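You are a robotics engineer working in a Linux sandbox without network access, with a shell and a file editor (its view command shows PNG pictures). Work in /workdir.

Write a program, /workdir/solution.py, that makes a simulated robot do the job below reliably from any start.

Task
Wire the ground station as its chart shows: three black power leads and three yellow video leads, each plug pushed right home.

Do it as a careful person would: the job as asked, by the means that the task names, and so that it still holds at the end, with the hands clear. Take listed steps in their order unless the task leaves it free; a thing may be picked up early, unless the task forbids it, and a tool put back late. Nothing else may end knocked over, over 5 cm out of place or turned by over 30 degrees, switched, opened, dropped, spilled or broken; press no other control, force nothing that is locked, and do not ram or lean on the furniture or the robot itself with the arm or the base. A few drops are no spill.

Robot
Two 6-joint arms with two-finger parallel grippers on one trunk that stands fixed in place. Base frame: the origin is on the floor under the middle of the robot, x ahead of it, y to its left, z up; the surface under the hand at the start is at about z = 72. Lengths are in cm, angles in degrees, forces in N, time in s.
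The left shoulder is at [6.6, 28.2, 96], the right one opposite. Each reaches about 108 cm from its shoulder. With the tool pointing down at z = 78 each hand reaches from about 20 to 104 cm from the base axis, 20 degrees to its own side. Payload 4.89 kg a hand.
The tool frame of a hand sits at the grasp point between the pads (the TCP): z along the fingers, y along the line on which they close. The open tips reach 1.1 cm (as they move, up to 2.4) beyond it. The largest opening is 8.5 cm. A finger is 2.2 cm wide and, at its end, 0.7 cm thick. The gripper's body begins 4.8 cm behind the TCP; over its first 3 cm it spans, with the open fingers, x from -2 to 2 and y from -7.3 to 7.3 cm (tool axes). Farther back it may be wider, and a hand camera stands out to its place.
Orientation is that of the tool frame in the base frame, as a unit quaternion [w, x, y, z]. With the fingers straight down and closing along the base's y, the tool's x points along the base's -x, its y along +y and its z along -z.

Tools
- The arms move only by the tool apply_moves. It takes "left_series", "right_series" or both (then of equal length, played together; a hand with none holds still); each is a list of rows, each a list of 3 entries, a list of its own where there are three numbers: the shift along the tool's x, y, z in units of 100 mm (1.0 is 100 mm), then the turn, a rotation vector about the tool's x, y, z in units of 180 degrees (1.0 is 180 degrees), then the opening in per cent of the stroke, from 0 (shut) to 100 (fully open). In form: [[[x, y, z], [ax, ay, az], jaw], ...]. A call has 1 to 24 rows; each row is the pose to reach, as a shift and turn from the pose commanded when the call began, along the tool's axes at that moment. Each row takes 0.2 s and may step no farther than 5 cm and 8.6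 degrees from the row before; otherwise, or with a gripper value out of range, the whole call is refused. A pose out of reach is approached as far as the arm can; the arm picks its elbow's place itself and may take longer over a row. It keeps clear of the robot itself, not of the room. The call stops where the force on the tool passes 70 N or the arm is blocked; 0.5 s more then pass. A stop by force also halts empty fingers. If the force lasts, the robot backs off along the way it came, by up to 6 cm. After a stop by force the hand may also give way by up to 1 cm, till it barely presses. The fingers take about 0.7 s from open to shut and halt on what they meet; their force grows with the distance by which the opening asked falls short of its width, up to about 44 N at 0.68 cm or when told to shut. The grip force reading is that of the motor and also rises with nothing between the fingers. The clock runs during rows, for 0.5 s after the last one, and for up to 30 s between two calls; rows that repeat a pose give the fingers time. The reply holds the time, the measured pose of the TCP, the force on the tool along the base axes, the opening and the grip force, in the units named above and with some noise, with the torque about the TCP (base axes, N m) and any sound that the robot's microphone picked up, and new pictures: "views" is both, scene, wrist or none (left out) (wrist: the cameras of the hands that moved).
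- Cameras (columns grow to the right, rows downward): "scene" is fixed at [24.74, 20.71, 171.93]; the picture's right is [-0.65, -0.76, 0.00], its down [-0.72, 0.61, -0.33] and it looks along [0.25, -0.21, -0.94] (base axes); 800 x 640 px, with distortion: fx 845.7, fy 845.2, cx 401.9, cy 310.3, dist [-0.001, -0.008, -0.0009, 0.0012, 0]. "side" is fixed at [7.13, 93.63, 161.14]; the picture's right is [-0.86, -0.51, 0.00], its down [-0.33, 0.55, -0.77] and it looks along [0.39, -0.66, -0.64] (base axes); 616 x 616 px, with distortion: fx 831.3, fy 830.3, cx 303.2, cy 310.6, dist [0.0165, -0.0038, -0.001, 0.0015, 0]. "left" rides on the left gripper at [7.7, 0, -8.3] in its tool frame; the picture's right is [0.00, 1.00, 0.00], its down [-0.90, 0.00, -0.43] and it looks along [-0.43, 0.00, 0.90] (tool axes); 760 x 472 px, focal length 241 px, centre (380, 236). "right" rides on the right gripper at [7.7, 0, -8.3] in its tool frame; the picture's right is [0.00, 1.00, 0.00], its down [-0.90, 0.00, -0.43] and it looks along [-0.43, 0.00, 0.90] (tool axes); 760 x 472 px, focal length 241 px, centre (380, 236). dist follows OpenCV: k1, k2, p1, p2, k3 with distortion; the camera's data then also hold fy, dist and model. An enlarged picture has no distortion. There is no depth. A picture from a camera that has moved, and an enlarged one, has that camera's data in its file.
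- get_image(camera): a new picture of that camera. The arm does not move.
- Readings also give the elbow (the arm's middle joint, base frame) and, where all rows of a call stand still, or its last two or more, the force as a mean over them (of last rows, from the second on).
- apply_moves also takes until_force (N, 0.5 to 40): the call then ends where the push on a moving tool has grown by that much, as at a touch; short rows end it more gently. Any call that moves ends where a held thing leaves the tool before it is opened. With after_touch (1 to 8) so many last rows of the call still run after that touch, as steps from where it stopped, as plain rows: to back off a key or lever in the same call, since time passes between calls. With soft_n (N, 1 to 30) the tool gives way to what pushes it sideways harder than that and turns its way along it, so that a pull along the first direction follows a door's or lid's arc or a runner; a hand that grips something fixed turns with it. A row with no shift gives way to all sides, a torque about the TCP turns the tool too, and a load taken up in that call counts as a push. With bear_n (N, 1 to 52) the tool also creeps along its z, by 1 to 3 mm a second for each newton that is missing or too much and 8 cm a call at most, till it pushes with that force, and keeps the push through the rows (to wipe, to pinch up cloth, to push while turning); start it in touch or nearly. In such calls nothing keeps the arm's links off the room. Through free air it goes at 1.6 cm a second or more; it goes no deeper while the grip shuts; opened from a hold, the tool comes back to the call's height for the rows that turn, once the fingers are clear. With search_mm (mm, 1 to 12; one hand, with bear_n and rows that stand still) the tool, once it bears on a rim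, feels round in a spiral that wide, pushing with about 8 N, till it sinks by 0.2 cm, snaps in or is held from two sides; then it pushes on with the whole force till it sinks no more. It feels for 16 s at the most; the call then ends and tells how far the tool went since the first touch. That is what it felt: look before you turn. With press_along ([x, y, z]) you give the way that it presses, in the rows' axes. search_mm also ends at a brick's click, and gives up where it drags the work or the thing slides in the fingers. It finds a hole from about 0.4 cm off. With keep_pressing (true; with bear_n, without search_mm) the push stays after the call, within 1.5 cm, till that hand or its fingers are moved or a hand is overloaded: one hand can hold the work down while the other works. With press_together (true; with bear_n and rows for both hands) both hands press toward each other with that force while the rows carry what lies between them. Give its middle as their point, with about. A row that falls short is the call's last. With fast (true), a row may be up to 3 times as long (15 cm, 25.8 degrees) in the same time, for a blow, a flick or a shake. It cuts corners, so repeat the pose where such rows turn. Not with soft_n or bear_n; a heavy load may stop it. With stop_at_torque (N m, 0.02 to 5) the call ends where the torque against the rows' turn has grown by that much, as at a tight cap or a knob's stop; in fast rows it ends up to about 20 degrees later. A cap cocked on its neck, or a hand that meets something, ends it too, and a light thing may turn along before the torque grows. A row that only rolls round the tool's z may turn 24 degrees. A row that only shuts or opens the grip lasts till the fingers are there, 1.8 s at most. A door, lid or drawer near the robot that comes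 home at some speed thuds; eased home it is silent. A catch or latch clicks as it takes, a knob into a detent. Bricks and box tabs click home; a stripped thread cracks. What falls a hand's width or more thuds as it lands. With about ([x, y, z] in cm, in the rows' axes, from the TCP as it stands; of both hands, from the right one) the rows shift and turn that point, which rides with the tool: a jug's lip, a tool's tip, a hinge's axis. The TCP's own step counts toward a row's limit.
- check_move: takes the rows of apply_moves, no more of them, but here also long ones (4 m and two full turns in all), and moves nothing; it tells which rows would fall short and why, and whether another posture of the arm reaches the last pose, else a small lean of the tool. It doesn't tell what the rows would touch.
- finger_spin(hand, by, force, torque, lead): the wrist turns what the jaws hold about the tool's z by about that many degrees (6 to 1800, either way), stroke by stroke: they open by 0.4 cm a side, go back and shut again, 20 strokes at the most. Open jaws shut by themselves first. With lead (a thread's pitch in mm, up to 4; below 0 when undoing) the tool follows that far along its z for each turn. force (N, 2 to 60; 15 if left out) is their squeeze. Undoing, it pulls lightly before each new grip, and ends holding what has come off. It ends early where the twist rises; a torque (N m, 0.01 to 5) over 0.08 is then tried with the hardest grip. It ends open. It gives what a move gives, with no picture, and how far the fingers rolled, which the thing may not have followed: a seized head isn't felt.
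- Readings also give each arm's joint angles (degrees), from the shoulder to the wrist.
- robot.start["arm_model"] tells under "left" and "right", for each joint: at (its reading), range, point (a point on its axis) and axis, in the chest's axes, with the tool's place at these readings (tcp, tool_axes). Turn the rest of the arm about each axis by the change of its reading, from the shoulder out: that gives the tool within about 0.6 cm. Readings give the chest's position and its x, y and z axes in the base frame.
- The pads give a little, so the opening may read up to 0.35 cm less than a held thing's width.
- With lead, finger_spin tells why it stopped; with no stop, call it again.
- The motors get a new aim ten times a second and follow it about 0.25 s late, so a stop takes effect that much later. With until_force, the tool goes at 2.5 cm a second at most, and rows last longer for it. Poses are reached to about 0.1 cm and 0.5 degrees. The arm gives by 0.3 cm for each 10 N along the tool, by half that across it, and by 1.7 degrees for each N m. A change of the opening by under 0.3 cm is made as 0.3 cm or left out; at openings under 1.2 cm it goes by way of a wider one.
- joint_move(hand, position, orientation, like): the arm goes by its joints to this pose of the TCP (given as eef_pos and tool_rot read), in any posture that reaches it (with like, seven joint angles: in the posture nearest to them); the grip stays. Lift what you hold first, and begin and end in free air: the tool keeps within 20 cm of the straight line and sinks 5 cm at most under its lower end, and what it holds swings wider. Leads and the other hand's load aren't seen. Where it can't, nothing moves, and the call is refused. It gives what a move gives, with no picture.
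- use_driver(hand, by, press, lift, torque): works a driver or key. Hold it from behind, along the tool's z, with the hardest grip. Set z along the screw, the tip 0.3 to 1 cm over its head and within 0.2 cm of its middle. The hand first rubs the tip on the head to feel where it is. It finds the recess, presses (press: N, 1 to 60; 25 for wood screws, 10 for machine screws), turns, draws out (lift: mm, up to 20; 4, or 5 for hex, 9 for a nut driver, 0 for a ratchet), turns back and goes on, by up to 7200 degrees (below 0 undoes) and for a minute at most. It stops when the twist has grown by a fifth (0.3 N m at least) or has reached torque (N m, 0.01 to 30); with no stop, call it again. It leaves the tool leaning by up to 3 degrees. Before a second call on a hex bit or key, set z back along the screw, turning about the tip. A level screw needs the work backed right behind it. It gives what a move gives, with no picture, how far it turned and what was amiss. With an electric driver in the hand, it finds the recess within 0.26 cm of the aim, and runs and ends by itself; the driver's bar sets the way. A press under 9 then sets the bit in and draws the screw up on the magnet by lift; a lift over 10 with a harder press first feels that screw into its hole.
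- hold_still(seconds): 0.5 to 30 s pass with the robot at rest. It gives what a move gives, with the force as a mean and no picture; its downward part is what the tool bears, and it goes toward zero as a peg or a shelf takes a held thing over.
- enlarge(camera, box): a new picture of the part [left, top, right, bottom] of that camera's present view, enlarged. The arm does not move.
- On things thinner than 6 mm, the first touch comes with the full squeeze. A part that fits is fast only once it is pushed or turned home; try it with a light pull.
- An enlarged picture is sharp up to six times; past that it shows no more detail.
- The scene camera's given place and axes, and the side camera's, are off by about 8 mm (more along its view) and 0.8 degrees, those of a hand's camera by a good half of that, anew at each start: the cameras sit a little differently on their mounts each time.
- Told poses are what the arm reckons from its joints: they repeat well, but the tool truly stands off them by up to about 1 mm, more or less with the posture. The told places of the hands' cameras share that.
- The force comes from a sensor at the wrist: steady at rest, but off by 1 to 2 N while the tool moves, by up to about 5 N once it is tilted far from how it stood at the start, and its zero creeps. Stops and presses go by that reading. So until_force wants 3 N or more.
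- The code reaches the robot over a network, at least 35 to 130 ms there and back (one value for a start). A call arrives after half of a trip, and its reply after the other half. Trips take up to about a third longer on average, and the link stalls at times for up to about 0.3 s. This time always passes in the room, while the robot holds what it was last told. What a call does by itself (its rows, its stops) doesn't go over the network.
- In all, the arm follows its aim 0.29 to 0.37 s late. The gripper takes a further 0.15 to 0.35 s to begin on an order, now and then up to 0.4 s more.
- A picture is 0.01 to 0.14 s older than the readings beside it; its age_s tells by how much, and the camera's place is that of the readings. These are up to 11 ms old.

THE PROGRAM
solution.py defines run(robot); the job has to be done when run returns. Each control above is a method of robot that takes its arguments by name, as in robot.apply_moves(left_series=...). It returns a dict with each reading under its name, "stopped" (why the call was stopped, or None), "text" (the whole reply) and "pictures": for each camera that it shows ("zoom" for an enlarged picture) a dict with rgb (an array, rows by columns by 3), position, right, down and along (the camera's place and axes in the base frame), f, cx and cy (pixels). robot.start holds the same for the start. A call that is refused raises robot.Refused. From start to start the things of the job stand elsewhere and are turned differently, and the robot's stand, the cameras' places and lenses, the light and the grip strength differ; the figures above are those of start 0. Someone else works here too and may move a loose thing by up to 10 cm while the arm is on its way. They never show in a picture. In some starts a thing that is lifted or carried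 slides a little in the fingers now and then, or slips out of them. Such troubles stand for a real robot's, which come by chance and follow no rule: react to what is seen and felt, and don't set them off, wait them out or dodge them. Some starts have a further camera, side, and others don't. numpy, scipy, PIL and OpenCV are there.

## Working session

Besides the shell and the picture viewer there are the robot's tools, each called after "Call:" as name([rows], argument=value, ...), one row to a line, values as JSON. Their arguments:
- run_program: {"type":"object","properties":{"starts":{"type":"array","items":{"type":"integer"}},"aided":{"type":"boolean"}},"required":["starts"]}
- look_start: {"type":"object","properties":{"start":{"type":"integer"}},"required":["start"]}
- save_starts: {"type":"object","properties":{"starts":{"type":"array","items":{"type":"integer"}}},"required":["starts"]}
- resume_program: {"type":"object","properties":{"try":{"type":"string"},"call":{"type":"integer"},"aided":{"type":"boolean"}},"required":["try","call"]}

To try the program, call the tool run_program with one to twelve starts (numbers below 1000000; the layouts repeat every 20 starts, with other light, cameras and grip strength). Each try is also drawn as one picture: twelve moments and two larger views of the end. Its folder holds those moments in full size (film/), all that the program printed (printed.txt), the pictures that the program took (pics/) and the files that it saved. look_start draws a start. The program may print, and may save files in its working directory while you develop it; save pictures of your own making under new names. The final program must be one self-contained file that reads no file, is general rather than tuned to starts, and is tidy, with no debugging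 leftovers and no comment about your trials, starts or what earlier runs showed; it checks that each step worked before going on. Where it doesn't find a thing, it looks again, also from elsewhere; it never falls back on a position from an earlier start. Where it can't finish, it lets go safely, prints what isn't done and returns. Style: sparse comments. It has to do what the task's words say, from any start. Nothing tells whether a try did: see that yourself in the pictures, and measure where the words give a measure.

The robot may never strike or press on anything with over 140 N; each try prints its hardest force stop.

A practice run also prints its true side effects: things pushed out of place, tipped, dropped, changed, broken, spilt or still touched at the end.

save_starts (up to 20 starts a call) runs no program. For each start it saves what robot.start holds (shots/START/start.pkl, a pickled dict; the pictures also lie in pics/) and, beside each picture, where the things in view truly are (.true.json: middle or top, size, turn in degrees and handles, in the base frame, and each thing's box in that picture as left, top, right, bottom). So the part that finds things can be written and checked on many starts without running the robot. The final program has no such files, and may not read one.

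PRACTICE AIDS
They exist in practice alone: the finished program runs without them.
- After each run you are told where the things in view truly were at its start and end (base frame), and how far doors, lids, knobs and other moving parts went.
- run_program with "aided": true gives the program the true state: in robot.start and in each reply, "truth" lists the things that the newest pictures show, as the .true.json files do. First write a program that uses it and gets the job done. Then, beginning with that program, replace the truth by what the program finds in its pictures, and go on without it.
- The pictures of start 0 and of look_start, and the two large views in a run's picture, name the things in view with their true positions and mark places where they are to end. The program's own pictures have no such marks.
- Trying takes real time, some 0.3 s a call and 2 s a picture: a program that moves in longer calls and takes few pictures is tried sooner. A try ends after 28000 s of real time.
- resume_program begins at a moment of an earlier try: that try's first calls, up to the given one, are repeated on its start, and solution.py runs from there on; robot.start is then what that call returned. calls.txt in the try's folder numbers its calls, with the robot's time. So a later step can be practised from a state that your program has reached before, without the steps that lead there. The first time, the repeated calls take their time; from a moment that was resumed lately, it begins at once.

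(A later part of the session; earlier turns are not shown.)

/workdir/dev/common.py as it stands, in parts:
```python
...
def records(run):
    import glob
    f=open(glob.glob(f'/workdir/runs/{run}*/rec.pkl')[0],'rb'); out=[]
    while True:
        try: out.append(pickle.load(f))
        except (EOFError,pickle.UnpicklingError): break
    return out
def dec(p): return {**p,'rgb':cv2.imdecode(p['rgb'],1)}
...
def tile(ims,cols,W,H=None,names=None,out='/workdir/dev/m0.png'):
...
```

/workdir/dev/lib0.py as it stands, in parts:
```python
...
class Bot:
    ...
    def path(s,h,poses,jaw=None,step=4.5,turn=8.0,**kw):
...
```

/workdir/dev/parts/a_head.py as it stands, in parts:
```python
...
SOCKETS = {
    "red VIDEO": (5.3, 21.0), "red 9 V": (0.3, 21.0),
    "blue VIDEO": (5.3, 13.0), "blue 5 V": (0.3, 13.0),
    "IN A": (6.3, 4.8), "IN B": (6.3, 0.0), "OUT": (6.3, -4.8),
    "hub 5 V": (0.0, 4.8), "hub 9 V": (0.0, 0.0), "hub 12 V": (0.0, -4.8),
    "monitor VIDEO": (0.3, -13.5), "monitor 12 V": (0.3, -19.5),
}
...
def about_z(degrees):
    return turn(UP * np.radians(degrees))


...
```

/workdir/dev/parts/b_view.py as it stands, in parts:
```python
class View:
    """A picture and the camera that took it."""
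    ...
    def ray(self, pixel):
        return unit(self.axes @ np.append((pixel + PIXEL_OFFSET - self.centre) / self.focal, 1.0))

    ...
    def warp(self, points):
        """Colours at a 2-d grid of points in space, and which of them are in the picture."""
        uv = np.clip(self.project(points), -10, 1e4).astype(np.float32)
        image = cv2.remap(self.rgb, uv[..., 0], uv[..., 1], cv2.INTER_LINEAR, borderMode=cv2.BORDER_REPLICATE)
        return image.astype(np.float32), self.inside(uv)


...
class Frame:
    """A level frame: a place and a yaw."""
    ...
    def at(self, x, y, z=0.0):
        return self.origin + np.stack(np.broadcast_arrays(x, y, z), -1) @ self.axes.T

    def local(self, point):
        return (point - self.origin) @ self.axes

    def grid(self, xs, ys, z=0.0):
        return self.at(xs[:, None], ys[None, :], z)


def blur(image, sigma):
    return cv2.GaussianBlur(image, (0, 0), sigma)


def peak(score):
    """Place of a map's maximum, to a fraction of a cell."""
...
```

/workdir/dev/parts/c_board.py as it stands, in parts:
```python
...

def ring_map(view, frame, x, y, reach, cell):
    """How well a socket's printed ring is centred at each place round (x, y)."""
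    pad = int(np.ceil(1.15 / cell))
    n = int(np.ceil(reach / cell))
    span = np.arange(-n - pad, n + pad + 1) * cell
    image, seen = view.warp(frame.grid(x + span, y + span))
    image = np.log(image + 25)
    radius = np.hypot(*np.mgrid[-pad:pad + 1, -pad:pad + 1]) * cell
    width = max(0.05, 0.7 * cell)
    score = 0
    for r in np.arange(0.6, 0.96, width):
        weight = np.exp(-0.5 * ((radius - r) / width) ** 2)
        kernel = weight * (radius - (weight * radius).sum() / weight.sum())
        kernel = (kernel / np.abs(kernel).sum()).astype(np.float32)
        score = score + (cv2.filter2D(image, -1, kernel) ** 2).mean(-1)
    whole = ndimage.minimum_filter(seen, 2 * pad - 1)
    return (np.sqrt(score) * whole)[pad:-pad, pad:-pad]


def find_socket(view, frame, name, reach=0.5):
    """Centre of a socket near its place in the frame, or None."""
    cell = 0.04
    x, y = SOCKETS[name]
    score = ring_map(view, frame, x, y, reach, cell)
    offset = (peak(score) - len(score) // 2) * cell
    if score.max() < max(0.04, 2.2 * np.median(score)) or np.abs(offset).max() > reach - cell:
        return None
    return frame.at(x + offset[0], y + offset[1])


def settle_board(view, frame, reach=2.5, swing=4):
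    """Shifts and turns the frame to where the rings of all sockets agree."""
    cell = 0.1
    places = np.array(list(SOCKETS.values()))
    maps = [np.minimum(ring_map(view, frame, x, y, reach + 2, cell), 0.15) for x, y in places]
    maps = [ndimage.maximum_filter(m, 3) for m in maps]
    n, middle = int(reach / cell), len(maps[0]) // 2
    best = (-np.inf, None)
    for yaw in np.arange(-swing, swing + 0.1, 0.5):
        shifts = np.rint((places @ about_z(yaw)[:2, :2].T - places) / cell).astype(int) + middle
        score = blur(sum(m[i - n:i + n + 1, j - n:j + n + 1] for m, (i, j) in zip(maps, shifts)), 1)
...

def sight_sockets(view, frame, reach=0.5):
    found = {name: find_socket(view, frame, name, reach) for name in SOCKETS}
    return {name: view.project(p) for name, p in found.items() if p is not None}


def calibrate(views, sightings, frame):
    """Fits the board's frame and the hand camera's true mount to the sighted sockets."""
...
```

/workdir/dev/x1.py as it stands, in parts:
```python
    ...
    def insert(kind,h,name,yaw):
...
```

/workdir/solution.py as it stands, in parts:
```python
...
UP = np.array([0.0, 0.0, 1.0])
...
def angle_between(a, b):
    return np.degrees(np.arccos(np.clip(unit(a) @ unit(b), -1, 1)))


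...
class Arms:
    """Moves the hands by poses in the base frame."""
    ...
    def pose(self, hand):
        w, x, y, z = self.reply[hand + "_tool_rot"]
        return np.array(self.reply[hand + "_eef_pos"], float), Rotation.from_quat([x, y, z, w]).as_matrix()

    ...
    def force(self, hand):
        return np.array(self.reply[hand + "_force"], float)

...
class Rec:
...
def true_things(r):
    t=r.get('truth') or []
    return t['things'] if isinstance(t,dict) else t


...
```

View /workdir/dev/m0.png

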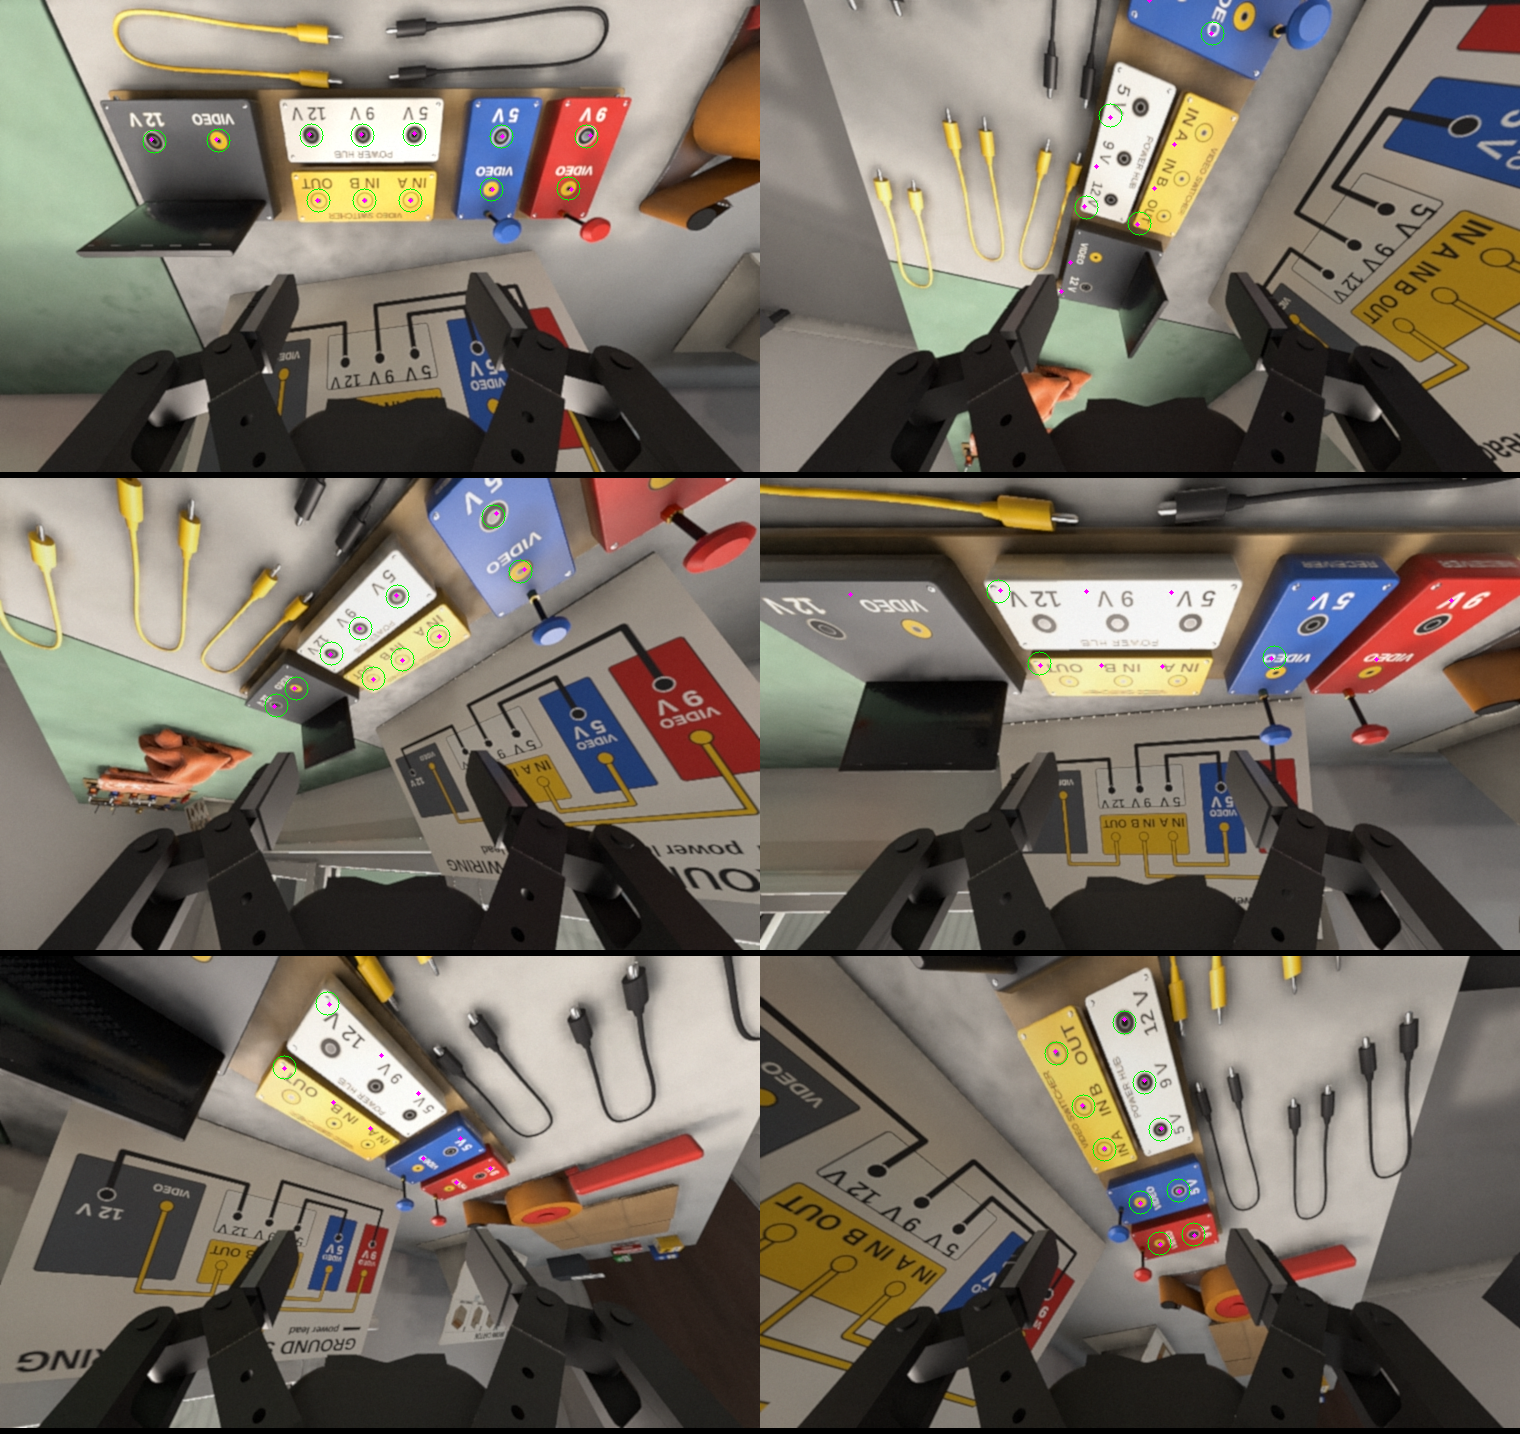

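```bash
cd /workdir; python3 - <<'E'
p='dev/parts/c_board.py'; s=open(p).read()
a=s.index('def ring_map'); b=s.index('def sight_sockets')
s=s[:a]+'''def ring_map(view, frame, x, y, reach, cell):
    """How much of the pattern round each place near (x, y) is a ring of a socket's size."""
    pad = int(np.ceil(1.15 / cell))
    n = int(np.ceil(reach / cell))
    span = np.arange(-n - pad, n + pad + 1) * cell
    image, seen = view.warp(frame.grid(x + span, y + span))
    image = blur(np.log(image + 25), 0.06 / cell)
    gx, gy = (g / cell for g in np.gradient(image, axis=(0, 1)))
    energy = (gx * gx + gy * gy).mean(-1)
    dx, dy = np.mgrid[-pad:pad + 1, -pad:pad + 1] * cell
    radius = np.maximum(np.hypot(dx, dy), cell)
    round_part = total = 0
    for r in np.arange(0.62, 0.96, 0.08):
        ring = np.exp(-0.5 * ((radius - r) / 0.05) ** 2)
        ring /= ring.sum()
        outward = cv2.filter2D(gx, -1, ring * dx / radius) + cv2.filter2D(gy, -1, ring * dy / radius)
        round_part = round_part + (outward ** 2).mean(-1)
        total = total + cv2.filter2D(energy, -1, ring) + 0.01
    whole = ndimage.minimum_filter(seen, 2 * pad - 1)
    return (round_part / total * whole)[pad:-pad, pad:-pad]


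def find_socket(view, frame, name, reach=0.5):
    """Centre of a socket near its place in the frame, or None."""
    cell = 0.04
    x, y = SOCKETS[name]
    score = ring_map(view, frame, x, y, reach, cell)
    offset = (peak(score) - len(score) // 2) * cell
    if score.max() < 0.4 or np.abs(offset).max() > reach - cell:
        return None
    return frame.at(x + offset[0], y + offset[1])


def settle_board(view, frame, reach=2.5, swing=4):
    """Shifts and turns the frame to where the rings of all sockets agree."""
    cell = 0.1
    places = np.array(list(SOCKETS.values()))
    maps = [ndimage.maximum_filter(ring_map(view, frame, x, y, reach + 2, cell) ** 2, 4) for x, y in places]
    n, middle = int(reach / cell), len(maps[0]) // 2
    best = (-np.inf, None)
    for yaw in np.arange(-swing, swing + 0.1, 0.5):
        shifts = np.rint((places @ about_z(yaw)[:2, :2].T - places) / cell).astype(int) + middle
        score = blur(sum(m[i - n:i + n + 1, j - n:j + n + 1] for m, (i, j) in zip(maps, shifts)), 1)
        if score.max() > best[0]:
            best = (score.max(), Frame(frame.at(*(peak(score) - n) * cell), frame.yaw + yaw))
    return best[1]


'''+s[b:]
s=s.replace("reach + 2, cell) ** 2, 4)","reach + 2, cell) ** 2, 3)")
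open(p,'w').write(s)
E
cat > dev/t3.py <<'E'
import sys,time; sys.path.insert(0,'dev')
from common import *
exec(''.join(open('dev/parts/'+f).read() for f in('a_head.py','b_view.py','c_board.py','d_arms.py')))
R=records('005'); ims=[]
board=Frame([65.5,-5.9,75.4],0)
for PIXEL_OFFSET in (0.5,0):
  V={'left':[],'right':[]};S={'left':[],'right':[]}
  for n,tag,name,kw,r in R:
    if tag=='cal' and name=='get_image':
        h=kw['camera']
        v=View(dec(r['pictures'][h])); g=settle_board(v,board); s=sight_sockets(v,g)
        if PIXEL_OFFSET: print(g.origin.round(2),g.yaw,[round(float(ring_map(v,g,*SOCKETS[k],0.5,0.04).max()),2) for k in SOCKETS])
        V[h].append(v);S[h].append(s)
  for h in V:
    B,m,mis=calibrate(V[h],S[h],board); print(h,B.origin.round(2),round(B.yaw,2),m[:3].round(2),np.degrees(m[3:]).round(2),mis)
    for k in SOCKETS:
        d=[]
        for v,s in zip(V[h],S[h]):
            if k in s:
                r=v.ray(s[k]); p=v.place+r*(B.origin[2]-v.place[2])/r[2]; d.append(B.local(p)[:2]-SOCKETS[k])
        if PIXEL_OFFSET: print('   ',k,np.mean(d,0).round(2),np.std(d,0).round(2))
E
python3 dev/t3.py
```

```text
[65.15 -5.63 75.4 ] 0.5 [0.87, 0.78, 0.93, 0.78, 0.72, 0.73, 0.71, 0.9, 0.89, 0.9, 0.88, 0.76]
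[65.32 -5.29 75.4 ] 0.5 [0.0, 0.0, 0.0, 0.0, 0.7, 0.74, 0.74, 0.88, 0.91, 0.93, 0.94, 0.79]
[65.14 -5.41 75.4 ] 0.5 [0.0, 0.0, 0.84, 0.71, 0.72, 0.69, 0.63, 0.87, 0.89, 0.92, 0.9, 0.68]
[65.16 -5.48 75.4 ] 0.5 [0.19, 0.09, 0.89, 0.75, 0.69, 0.68, 0.68, 0.85, 0.84, 0.84, 0.81, 0.71]
[65.19 -5.89 75.4 ] 0.5 [0.83, 0.6, 0.93, 0.8, 0.7, 0.71, 0.72, 0.92, 0.9, 0.87, 0.0, 0.0]
[65.34 -5.91 75.4 ] 0.5 [0.93, 0.84, 0.95, 0.8, 0.74, 0.7, 0.68, 0.92, 0.89, 0.89, 0.0, 0.0]
[65.24 -5.24 75.4 ] 0.5 [0.79, 0.72, 0.88, 0.71, 0.63, 0.61, 0.64, 0.85, 0.83, 0.85, 0.78, 0.7]
[65.05 -5.32 75.4 ] 0.0 [0.88, 0.78, 0.91, 0.76, 0.64, 0.62, 0.59, 0.83, 0.84, 0.83, 0.0, 0.0]
[65.16 -5.17 75.4 ] 0.0 [0.87, 0.7, 0.91, 0.75, 0.62, 0.64, 0.64, 0.84, 0.84, 0.85, 0.68, 0.0]
[65.28 -5.26 75.4 ] 1.0 [0.79, 0.0, 0.83, 0.72, 0.61, 0.62, 0.63, 0.82, 0.8, 0.81, 0.71, 0.66]
[65.46 -5.43 75.4 ] 1.0 [0.0, 0.0, 0.78, 0.0, 0.63, 0.65, 0.64, 0.8, 0.82, 0.84, 0.82, 0.7]
[65.46 -5.47 75.4 ] 0.5 [0.0, 0.0, 0.0, 0.0, 0.56, 0.61, 0.61, 0.81, 0.83, 0.84, 0.82, 0.77]
left [65.43 -5.58 75.45] 0.33 [-0.16  0.25 -0.3 ] [-0.3   0.29  0.45] 0.16432158591869916
    red VIDEO [0.02 0.  ] [0.01 0.01]
    red 9 V [0.01 0.02] [0.01 0.01]
    blue VIDEO [-0.04 -0.02] [0.02 0.01]
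    blue 5 V [-0.04  0.01] [0.01 0.01]
    IN A [ 0.03 -0.01] [0.02 0.01]
    IN B [ 0.   -0.02] [0.01 0.01]
    OUT [-0.02 -0.03] [0.01 0.01]
    hub 5 V [0.02 0.02] [0.01 0.01]
    hub 9 V [0.   0.01] [0.01 0.01]
    hub 12 V [-0.02  0.01] [0.01 0.01]
    monitor VIDEO [0.04 0.  ] [0.02 0.01]
    monitor 12 V [-0.   -0.01] [0.02 0.01]
right [65.26 -5.51 75.55] 0.27 [-0.28  0.22  0.22] [0.55 0.09 0.25] 0.17737800413942864
    red VIDEO [ 0.01 -0.01] [0.01 0.02]
    red 9 V [0.01 0.01] [0.02 0.01]
    blue VIDEO [-0.03 -0.01] [0.01 0.02]
    blue 5 V [-0.03  0.01] [0.01 0.02]
    IN A [ 0.03 -0.02] [0.01 0.02]
    IN B [ 0.   -0.02] [0.01 0.02]
    OUT [-0.02 -0.03] [0.01 0.01]
    hub 5 V [0.02 0.02] [0.01 0.01]
    hub 9 V [0.   0.01] [0.01 0.02]
    hub 12 V [-0.02  0.  ] [0.01 0.01]
    monitor VIDEO [ 0.03 -0.  ] [0.01 0.02]
    monitor 12 V [-0.   -0.01] [0.01 0.01]
left [65.43 -5.58 75.45] 0.33 [-0.12  0.26 -0.32] [-0.39  0.32  0.45] 0.1831961763696644
right [65.26 -5.51 75.55] 0.31 [-0.25  0.23  0.21] [0.45 0.15 0.23] 0.19484977079130117
```

```bash
cd /workdir; sed -i 's/(5.3, 21.0)/(5.2, 21.0)/; s/(0.3, 21.0)/(0.2, 21.0)/; s/(5.3, 13.0)/(5.2, 13.0)/; s/(0.3, 13.0)/(0.2, 13.0)/; s/(0.3, -13.5)/(0.4, -13.5)/; s/(0.3, -19.5)/(0.4, -19.5)/' dev/parts/a_head.py; python3 dev/t3.py | grep -E '^(left|right)'; cat dev/parts/{a_head,b_view,c_board,d_arms,z_rec}.py dev/x1.py > solution.py
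```

```text
left [65.43 -5.57 75.45] 0.06 [-0.17  0.25 -0.29] [-0.29  0.31  0.45] 0.06846521423609828
right [65.26 -5.5  75.54] -0.0 [-0.28  0.22  0.23] [0.56 0.11 0.24] 0.08901311113321464
left [65.43 -5.56 75.46] 0.05 [-0.13  0.26 -0.31] [-0.38  0.35  0.45] 0.08271388251029688
right [65.26 -5.49 75.54] 0.06 [-0.26  0.22  0.22] [0.45 0.17 0.2 ] 0.09430075698886431
```

Call:
run_program(starts=[7], aided=true)

```text
start 7: the program crashed; ended at 244 s after 161 calls; force stops 0; side effects: none; picture: runs/006_start7/film.png
truly, at the start (base frame, cm): power lead middle [40.1, 10.3, 72.3]; power plug middle [40.9, 0.0, 72.6], turned -73.0 degrees; power plug middle [44.2, 0.8, 72.6], turned -79.0 degrees; power lead middle [48.7, 14.5, 72.3]; power plug middle [47.6, 4.2, 72.6], turned -84.0 degrees; power plug middle [51.0, 4.3, 72.6], turned -90.0 degrees; power lead middle [57.7, 9.3, 72.3]; power plug middle [56.8, -1.1, 72.6], turned -82.0 degrees; power plug middle [60.2, -0.8, 72.6], turned -88.0 degrees; video lead middle [40.9, -29.9, 72.3]; video plug middle [39.7, -19.3, 72.6], turned -37.0 degrees; video plug middle [43.1, -19.5, 72.6], turned -149.0 degrees; video lead middle [50.6, -20.1, 72.3]; video plug middle [47.9, -9.9, 72.6], turned -28.0 degrees; video plug middle [51.3, -9.5, 72.6], turned -140.0 degrees; video lead middle [57.9, -20.2, 72.3]
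truly, at the end (base frame, cm): power lead middle [40.1, 10.3, 72.3]; power plug middle [40.9, 0.0, 72.6], turned -73.0 degrees; power plug middle [44.2, 0.8, 72.6], turned -79.0 degrees; power lead middle [48.7, 14.5, 72.3]; power plug middle [47.6, 4.2, 72.6], turned -84.0 degrees; power plug middle [51.0, 4.3, 72.6], turned -90.0 degrees; power lead middle [57.7, 9.3, 72.3]; power plug middle [56.8, -1.1, 72.6], turned -82.0 degrees; power plug middle [60.2, -0.8, 72.6], turned -88.0 degrees; video lead middle [76.1, 5.2, 79.1]; video plug middle [71.7, -0.7, 77.1], turned -44.0 degrees; video plug middle [70.6, 7.5, 76.6], turned 115.0 degrees; video lead middle [75.3, 5.7, 80.1]; video plug middle [71.8, -5.5, 77.3], turned -43.0 degrees; video plug middle [70.6, 15.5, 77.0], turned 108.0 degrees; video lead middle [57.9, -20.2, 72.3]
, -3.4, 80.3] 4 65.0
   took left 1.23
   hang 86.0 [52.3, -3.4, 80.3] 1 65.0
   hang 94.2 [52.0, -8.2, 82.5] 5 1.0
   hang 97.1 [52.2, -8.2, 82.5] 5 2.0
   hang 99.8 [52.3, -8.2, 82.5] 5 2.0
   took right 1.23
   hang 102.3 [52.4, -8.2, 82.5] 4 1.0
   socket None
   [74 apply_moves t=118.3] the right tool went since the first touch: [0.2, 0.01, -0.95] | stopped in row 3 (right hand): it sank and bears again, or is held from two sides; the commanded pose is now the measured one
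   end [0.28 0.04 0.36] [ 0.  -0.6  3. ] 1.23
   true [([71.7, -0.7, 77.1], 0)] [71.57 -0.69 75.53]
   socket [ 0.01 -0.    0.  ]
   [86 apply_moves t=138.9] the left tool went since the first touch: [-0.02, 0.04, -1.27] | heard: snap | stopped in row 3 (left hand): it sank and bears again, or is held from two sides; the commanded pose is now the measured one
   end [-0.03  0.09  0.  ] [-1.8  1.4  1.8] 1.23
   true [([70.6, 7.5, 76.6], 1)] [70.63  7.44 75.44]
LEAD video red VIDEO IN B 148.4 142
   picked [47.9 -9.9 72.6] -85.03025927188962 1.23
   hang 171.9 [52.5, -3.3, 80.4] 4 63.0
   hang 174.7 [52.4, -3.2, 80.4] 3 63.0
   hang 177.4 [52.4, -3.2, 80.4] 3 63.0
   took left 1.23
   hang 180.1 [52.4, -3.3, 80.4] 1 62.0
   hang 188.3 [52.5, -8.4, 82.6] 6 3.0
   hang 191.2 [52.5, -8.3, 82.6] 6 4.0
   hang 193.8 [52.5, -8.3, 82.6] 6 4.0
   took right 1.23
   hang 196.6 [52.5, -8.3, 82.6] 4 4.0
   socket None
   [140 apply_moves t=212.7] the right tool went since the first touch: [0.3, 0.11, -0.79] | stopped in row 3 (right hand): it sank and bears again, or is held from two sides; the commanded pose is now the measured one
   end [0.38 0.1  0.49] [-1.1 -1.   3.7] 1.23
   true [([71.8, -5.5, 77.3], 2)] [71.57 -5.49 75.53]
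   socket None
   [152 apply_moves t=232.7] the left tool went since the first touch: [-0.08, -0.02, -0.61] | stopped in row 3 (left hand): it sank and bears again, or is held from two sides; the commanded pose is now the measured one
   end [-0.04  0.08  0.39] [-1.   1.2  2.1] 1.23
   true [([70.6, 15.5, 77.0], 0)] [70.63 15.44 75.44]
LEAD video OUT monitor VIDEO 240.3 255
Traceback (most recent call last):
  File "solution.py", line 438, in run
    t=min(P,key=lambda t:t['centre'][0]); c=np.array(t['centre'])
ValueError: min() iterable argument is empty
```

```bash
cd /workdir; cat > dev/sh.py <<'E'
import sys; sys.path.insert(0,'dev')
from common import *
run=sys.argv[1]; cols=int(sys.argv[2]); W=int(sys.argv[3]); sel=sys.argv[4:]
R=records(run); ims=[];names=[]
for n,tag,name,kw,r in R:
    for c,p in r['pictures'].items():
        ok=False
        for s in sel:
            if s[0].isdigit():
                a,_,b=s.partition('-'); ok|=int(a)<=n<=int(b or a)
            else: ok|= s==tag or s==tag+':'+c
        if ok: ims.append(dec(p)['rgb']); names.append(f'{n} {tag} {c}')
print(names); tile(ims,cols,W,names=names)
E
python3 dev/sh.py 006 4 470 38-92
```

```text
['39 air zoom', '40 air left', '42 air zoom', '43 air left', '45 air left', '47 air zoom', '49 held zoom', '50 held left', '52 swap scene', '56 air zoom', '57 air right', '59 air zoom', '60 air right', '62 air right', '64 air zoom', '66 held zoom', '67 held right', '70 carry scene', '72 ins zoom', '77 ins zoom', '78 ins right', '81 ins scene', '84 ins zoom', '89 ins zoom', '90 ins left']
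```

View /workdir/dev/m0.png

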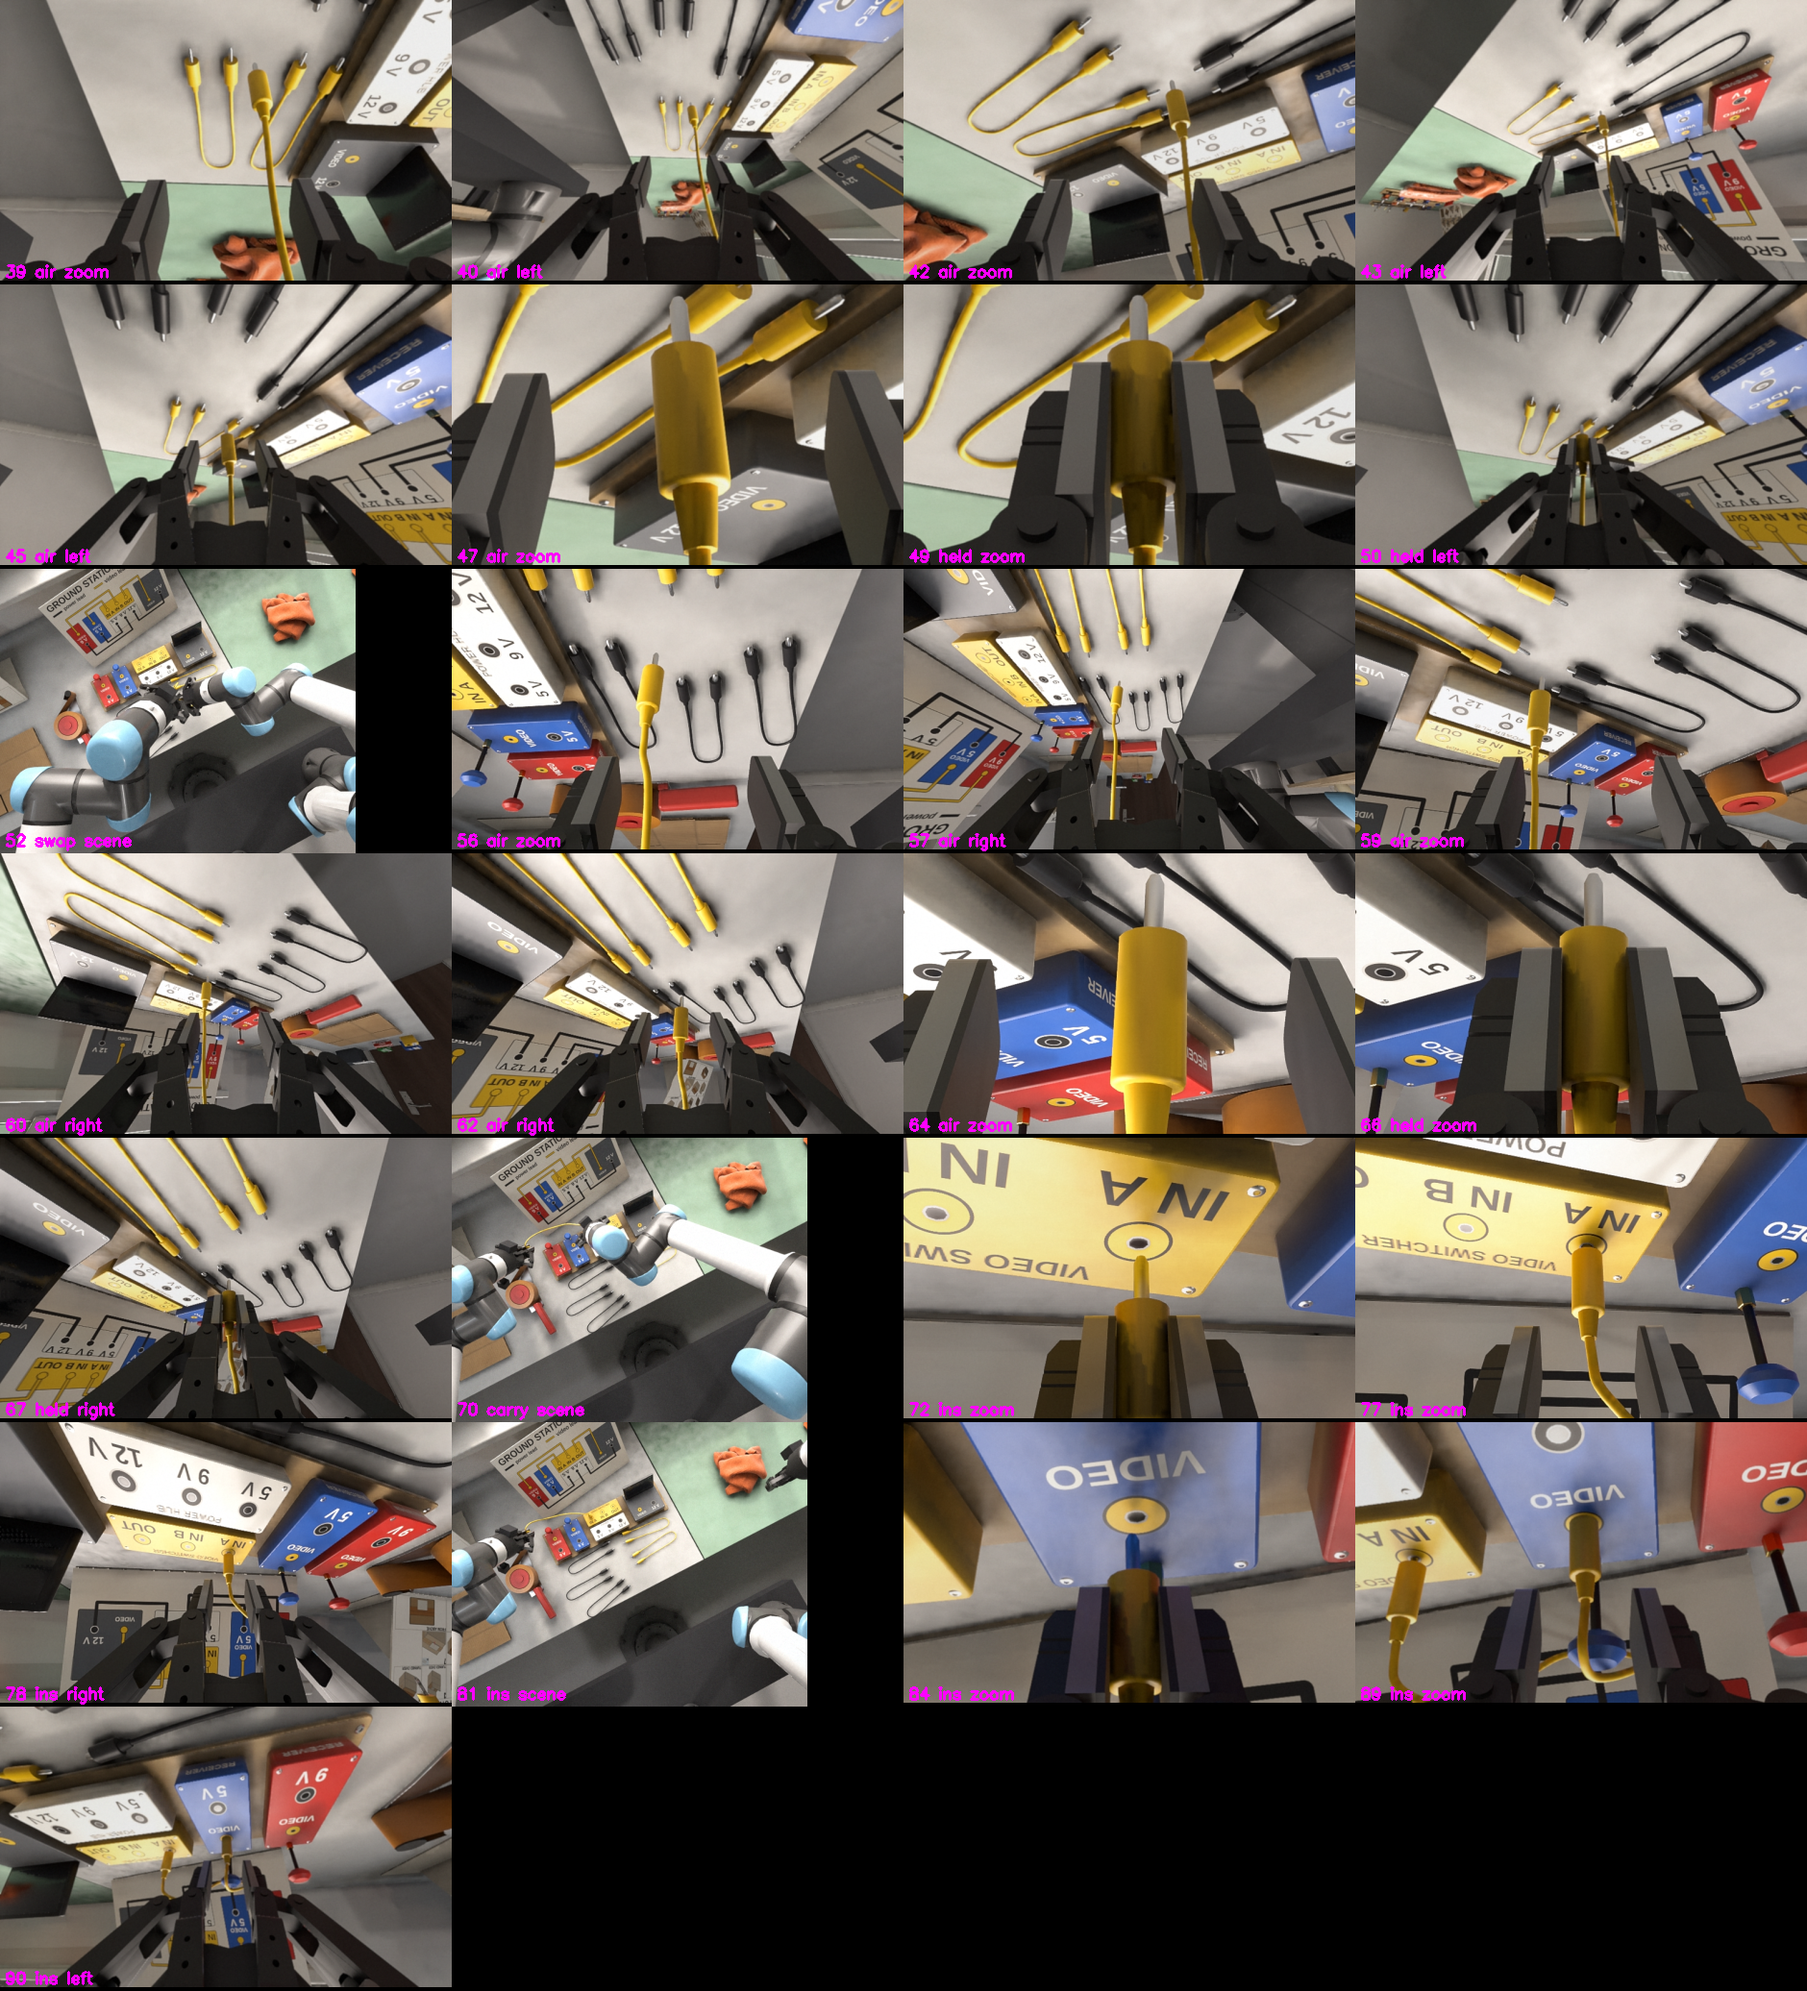

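```bash
cd /workdir; cat > dev/x2.py <<'E'
def run(robot):
    robot=Rec(robot); A=Arms(robot); h='right'; A.opening[h]=0
    p0,R=A.pose(h); print(p0)
    def tr():
        r=robot.get_image(camera=h); return [(t['centre'],t['tilt']) for t in true_things(r) if 'plug' in t['name'] and np.linalg.norm(t['centre']-p0)<6]
    for k in range(14):
        d=R.T@(-UP*0.2)/10
        A.reply=robot.apply_moves(right_series=[[d.tolist(),[0,0,0],0]]*3)
        print(k,(A.pose(h)[0]-p0).round(2),A.force(h),A.reply[h+'_moment'],round(angle_between(A.pose(h)[1][:,2],R[:,2]),1),tr())
        if A.force(h)[2]>45: break
E
cat dev/parts/{a_head,b_view,c_board,d_arms,z_rec}.py dev/x2.py > solution.py; sed -n '70,76p' runs/006_start7/calls.txt
```

```text
70 108.5 s get_image
71 111.0 s apply_moves
72 111.1 s enlarge
73 112.0 s apply_moves
74 118.3 s apply_moves
75 119.8 s apply_moves
76 120.8 s apply_moves
```

Call:
resume_program(try="006_start7", call=73, aided=true)

```text
start 7: the program ran to its end; ended at 130 s after 26 calls; force stops 0; side effects: gs video1 a is still touched; gs video1 b is still touched; gs video1 a does not stay where it was left; picture: runs/007_start7/film.png
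truly, at the start (base frame, cm): power lead middle [40.1, 10.3, 72.3]; power plug middle [40.9, 0.0, 72.6], turned -73.0 degrees; power plug middle [44.2, 0.8, 72.6], turned -79.0 degrees; power lead middle [48.7, 14.5, 72.3]; power plug middle [47.6, 4.2, 72.6], turned -84.0 degrees; power plug middle [51.0, 4.3, 72.6], turned -90.0 degrees; power lead middle [57.7, 9.3, 72.3]; power plug middle [56.8, -1.1, 72.6], turned -82.0 degrees; power plug middle [60.2, -0.8, 72.6], turned -88.0 degrees; video lead middle [40.9, -29.9, 72.3]; video plug middle [39.7, -19.3, 72.6], turned -37.0 degrees; video plug middle [43.1, -19.5, 72.6], turned -149.0 degrees; video lead middle [50.6, -20.1, 72.3]; video plug middle [47.9, -9.9, 72.6], turned -28.0 degrees; video plug middle [51.3, -9.5, 72.6], turned -140.0 degrees; video lead middle [57.9, -20.2, 72.3]
truly, at the end (base frame, cm): power lead middle [40.1, 10.3, 72.3]; power plug middle [40.9, 0.0, 72.6], turned -73.0 degrees; power plug middle [44.2, 0.8, 72.6], turned -79.0 degrees; power lead middle [48.7, 14.5, 72.3]; power plug middle [47.6, 4.2, 72.6], turned -84.0 degrees; power plug middle [51.0, 4.3, 72.6], turned -90.0 degrees; power lead middle [57.7, 9.3, 72.3]; power plug middle [56.8, -1.1, 72.6], turned -82.0 degrees; power plug middle [60.2, -0.8, 72.6], turned -88.0 degrees; video lead middle [74.3, 10.9, 86.5]; video plug middle [71.7, -0.6, 78.0], turned -44.0 degrees; video plug middle [71.5, 19.2, 90.6], turned 75.0 degrees; video lead middle [50.6, -20.1, 72.3]; video plug middle [47.9, -9.9, 72.6], turned -28.0 degrees; video plug middle [51.3, -9.5, 72.6], turned -140.0 degrees; video lead middle [57.9, -20.2, 72.3]
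[70.69 -0.91 79.98]
0 [-0.02 -0.01 -0.15] [ 1.5 -1.2  4.1] [0.07, 0.33, 0.14] 0.0 [([71.6, -0.7, 78.0], 4)]
1 [ 0.    0.   -0.15] [ 1.6 -1.7  9.1] [0.13, 0.23, 0.17] 0.4 [([71.6, -0.7, 78.0], 4)]
2 [ 0.    0.   -0.15] [ 0.  -2.3 12.7] [0.11, 0.24, 0.15] 0.3 [([71.6, -0.7, 78.0], 4)]
3 [-0.01  0.   -0.15] [-0.2 -2.6 14.5] [0.09, 0.29, 0.15] 0.3 [([71.6, -0.7, 78.0], 4)]
4 [-0.01  0.   -0.15] [-1.3 -3.4 18.2] [0.11, 0.28, 0.17] 0.1 [([71.6, -0.7, 78.0], 4)]
5 [-0.02  0.   -0.16] [-1.8 -3.9 21.8] [0.09, 0.31, 0.17] 0.1 [([71.6, -0.7, 78.0], 4)]
6 [-0.03  0.   -0.16] [-2.7 -4.1 25.2] [0.05, 0.28, 0.14] 0.0 [([71.6, -0.7, 78.0], 4)]
7 [-0.03  0.   -0.16] [-3.1 -4.7 29.5] [0.05, 0.34, 0.17] 0.1 [([71.6, -0.7, 78.0], 4)]
8 [-0.04  0.   -0.17] [-3.9 -5.2 32.9] [0.07, 0.29, 0.17] 0.2 [([71.6, -0.7, 78.0], 4)]
9 [-0.04  0.01 -0.17] [-4.3 -5.6 36.4] [0.06, 0.29, 0.18] 0.5 [([71.6, -0.7, 78.0], 4)]
10 [-0.01  0.02 -0.18] [-4.4 -5.6 39.8] [0.04, 0.27, 0.17] 0.6 [([71.6, -0.7, 78.0], 4)]
11 [ 0.01  0.02 -0.2 ] [-3.6 -4.1 42.8] [0.1, 0.27, 0.18] 0.8 [([71.6, -0.7, 78.0], 5)]
12 [ 0.13  0.03 -0.24] [-2.3 -4.5 45.6] [0.02, 0.13, 0.14] 1.3 [([71.7, -0.6, 78.0], 7)]
```

```bash
cd /workdir; cat > dev/x2.py <<'E'
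def run(robot):
    robot=Rec(robot); A=Arms(robot); h='right'; A.opening[h]=0
    p0,R=A.pose(h); print(p0)
    def tr():
        r=robot.get_image(camera=h); return [(t['centre'],t['tilt']) for t in true_things(r) if 'plug' in t['name'] and np.linalg.norm(t['centre']-p0)<6]
    def pr(k): print(k,A.reply['t'],(A.pose(h)[0]-p0).round(2),A.force(h),A.reply[h+'_moment'],round(angle_between(A.pose(h)[1][:,2],R[:,2]),1),tr())
    pr('s')
    for k in range(14):
        d=R.T@(-UP*0.2)/10
        A.reply=robot.apply_moves(right_series=[[d.tolist(),[0,0,0],0]]*3)
        pr(k)
        if A.force(h)[2]>40: break
E
cat dev/parts/{a_head,b_view,c_board,d_arms,z_rec}.py dev/x2.py > solution.py
```

```text
(no output)
```

Call:
resume_program(try="006_start7", call=74, aided=true)

```text
start 7: the program ran to its end; ended at 136 s after 27 calls; force stops 0; side effects: gs video1 a is still touched; gs video1 b is still touched; picture: runs/008_start7/film.png
truly, at the start (base frame, cm): power lead middle [40.1, 10.3, 72.3]; power plug middle [40.9, 0.0, 72.6], turned -73.0 degrees; power plug middle [44.2, 0.8, 72.6], turned -79.0 degrees; power lead middle [48.7, 14.5, 72.3]; power plug middle [47.6, 4.2, 72.6], turned -84.0 degrees; power plug middle [51.0, 4.3, 72.6], turned -90.0 degrees; power lead middle [57.7, 9.3, 72.3]; power plug middle [56.8, -1.1, 72.6], turned -82.0 degrees; power plug middle [60.2, -0.8, 72.6], turned -88.0 degrees; video lead middle [40.9, -29.9, 72.3]; video plug middle [39.7, -19.3, 72.6], turned -37.0 degrees; video plug middle [43.1, -19.5, 72.6], turned -149.0 degrees; video lead middle [50.6, -20.1, 72.3]; video plug middle [47.9, -9.9, 72.6], turned -28.0 degrees; video plug middle [51.3, -9.5, 72.6], turned -140.0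 degrees; video lead middle [57.9, -20.2, 72.3]
truly, at the end (base frame, cm): power lead middle [40.1, 10.3, 72.3]; power plug middle [40.9, 0.0, 72.6], turned -73.0 degrees; power plug middle [44.2, 0.8, 72.6], turned -79.0 degrees; power lead middle [48.7, 14.5, 72.3]; power plug middle [47.6, 4.2, 72.6], turned -84.0 degrees; power plug middle [51.0, 4.3, 72.6], turned -90.0 degrees; power lead middle [57.7, 9.3, 72.3]; power plug middle [56.8, -1.1, 72.6], turned -82.0 degrees; power plug middle [60.2, -0.8, 72.6], turned -88.0 degrees; video lead middle [73.9, 10.7, 86.1]; video plug middle [71.8, -0.7, 76.6], turned -44.0 degrees; video plug middle [71.4, 19.2, 90.6], turned 75.0 degrees; video lead middle [50.6, -20.1, 72.3]; video plug middle [47.9, -9.9, 72.6], turned -28.0 degrees; video plug middle [51.3, -9.5, 72.6], turned -140.0 degrees; video lead middle [57.9, -20.2, 72.3]
[70.87 -0.91 78.86]
s 118.3 [0. 0. 0.] [ 0.  -0.6  3. ] [0.01, 0.22, 0.11] 0.0 [([71.8, -0.7, 77.1], 3)]
0 119.7 [-0.01  0.    0.  ] [ 0.  -1.   6.1] [-0.01, 0.25, 0.1] 0.2 [([71.8, -0.7, 77.1], 3)]
1 121.0 [-0.01  0.    0.  ] [-0.6 -1.3  9.7] [-0.03, 0.29, 0.09] 0.3 [([71.8, -0.7, 77.1], 3)]
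2 122.4 [-0.02  0.   -0.01] [-1.5 -2.1 13.3] [-0.01, 0.24, 0.11] 0.3 [([71.8, -0.7, 77.1], 3)]
3 123.8 [-0.02 -0.01 -0.01] [-4.2 -1.6 17.7] [-0.01, 0.34, 0.12] 0.3 [([71.8, -0.7, 77.1], 3)]
4 125.2 [-0.03 -0.01 -0.03] [-4.9 -2.1 20.9] [0.02, 0.3, 0.11] 0.6 [([71.8, -0.7, 77.0], 2)]
5 126.5 [-0.03 -0.03 -0.08] [-5.4 -2.3 22.9] [-0.02, 0.25, 0.1] 0.7 [([71.8, -0.7, 77.0], 2)]
   [14 apply_moves t=127.9] heard: snap
6 127.9 [-0.03  0.01 -0.47] [-6.7 -3.5 20. ] [-0.11, 0.23, 0.03] 0.4 [([71.8, -0.7, 76.6], 2)]
7 129.3 [-0.04  0.01 -0.47] [-7.4 -4.2 23.5] [-0.13, 0.24, 0.03] 0.5 [([71.8, -0.7, 76.6], 2)]
8 130.6 [-0.05  0.01 -0.47] [-8.2 -4.7 27.3] [-0.14, 0.22, 0.03] 0.6 [([71.8, -0.7, 76.6], 2)]
9 132.0 [-0.05  0.01 -0.48] [-9.1 -5.1 31. ] [-0.15, 0.22, 0.03] 0.8 [([71.8, -0.7, 76.6], 2)]
10 133.4 [-0.06  0.01 -0.49] [-10.   -5.6  34.3] [-0.18, 0.18, 0.01] 1.0 [([71.8, -0.7, 76.6], 2)]
11 134.8 [-0.07  0.01 -0.49] [-10.7  -6.   37.8] [-0.18, 0.17, 0.01] 1.1 [([71.8, -0.7, 76.6], 2)]
12 136.1 [-0.08  0.01 -0.5 ] [-11.3  -6.5  41.4] [-0.18, 0.16, 0.01] 1.2 [([71.8, -0.7, 76.6], 2)]
```

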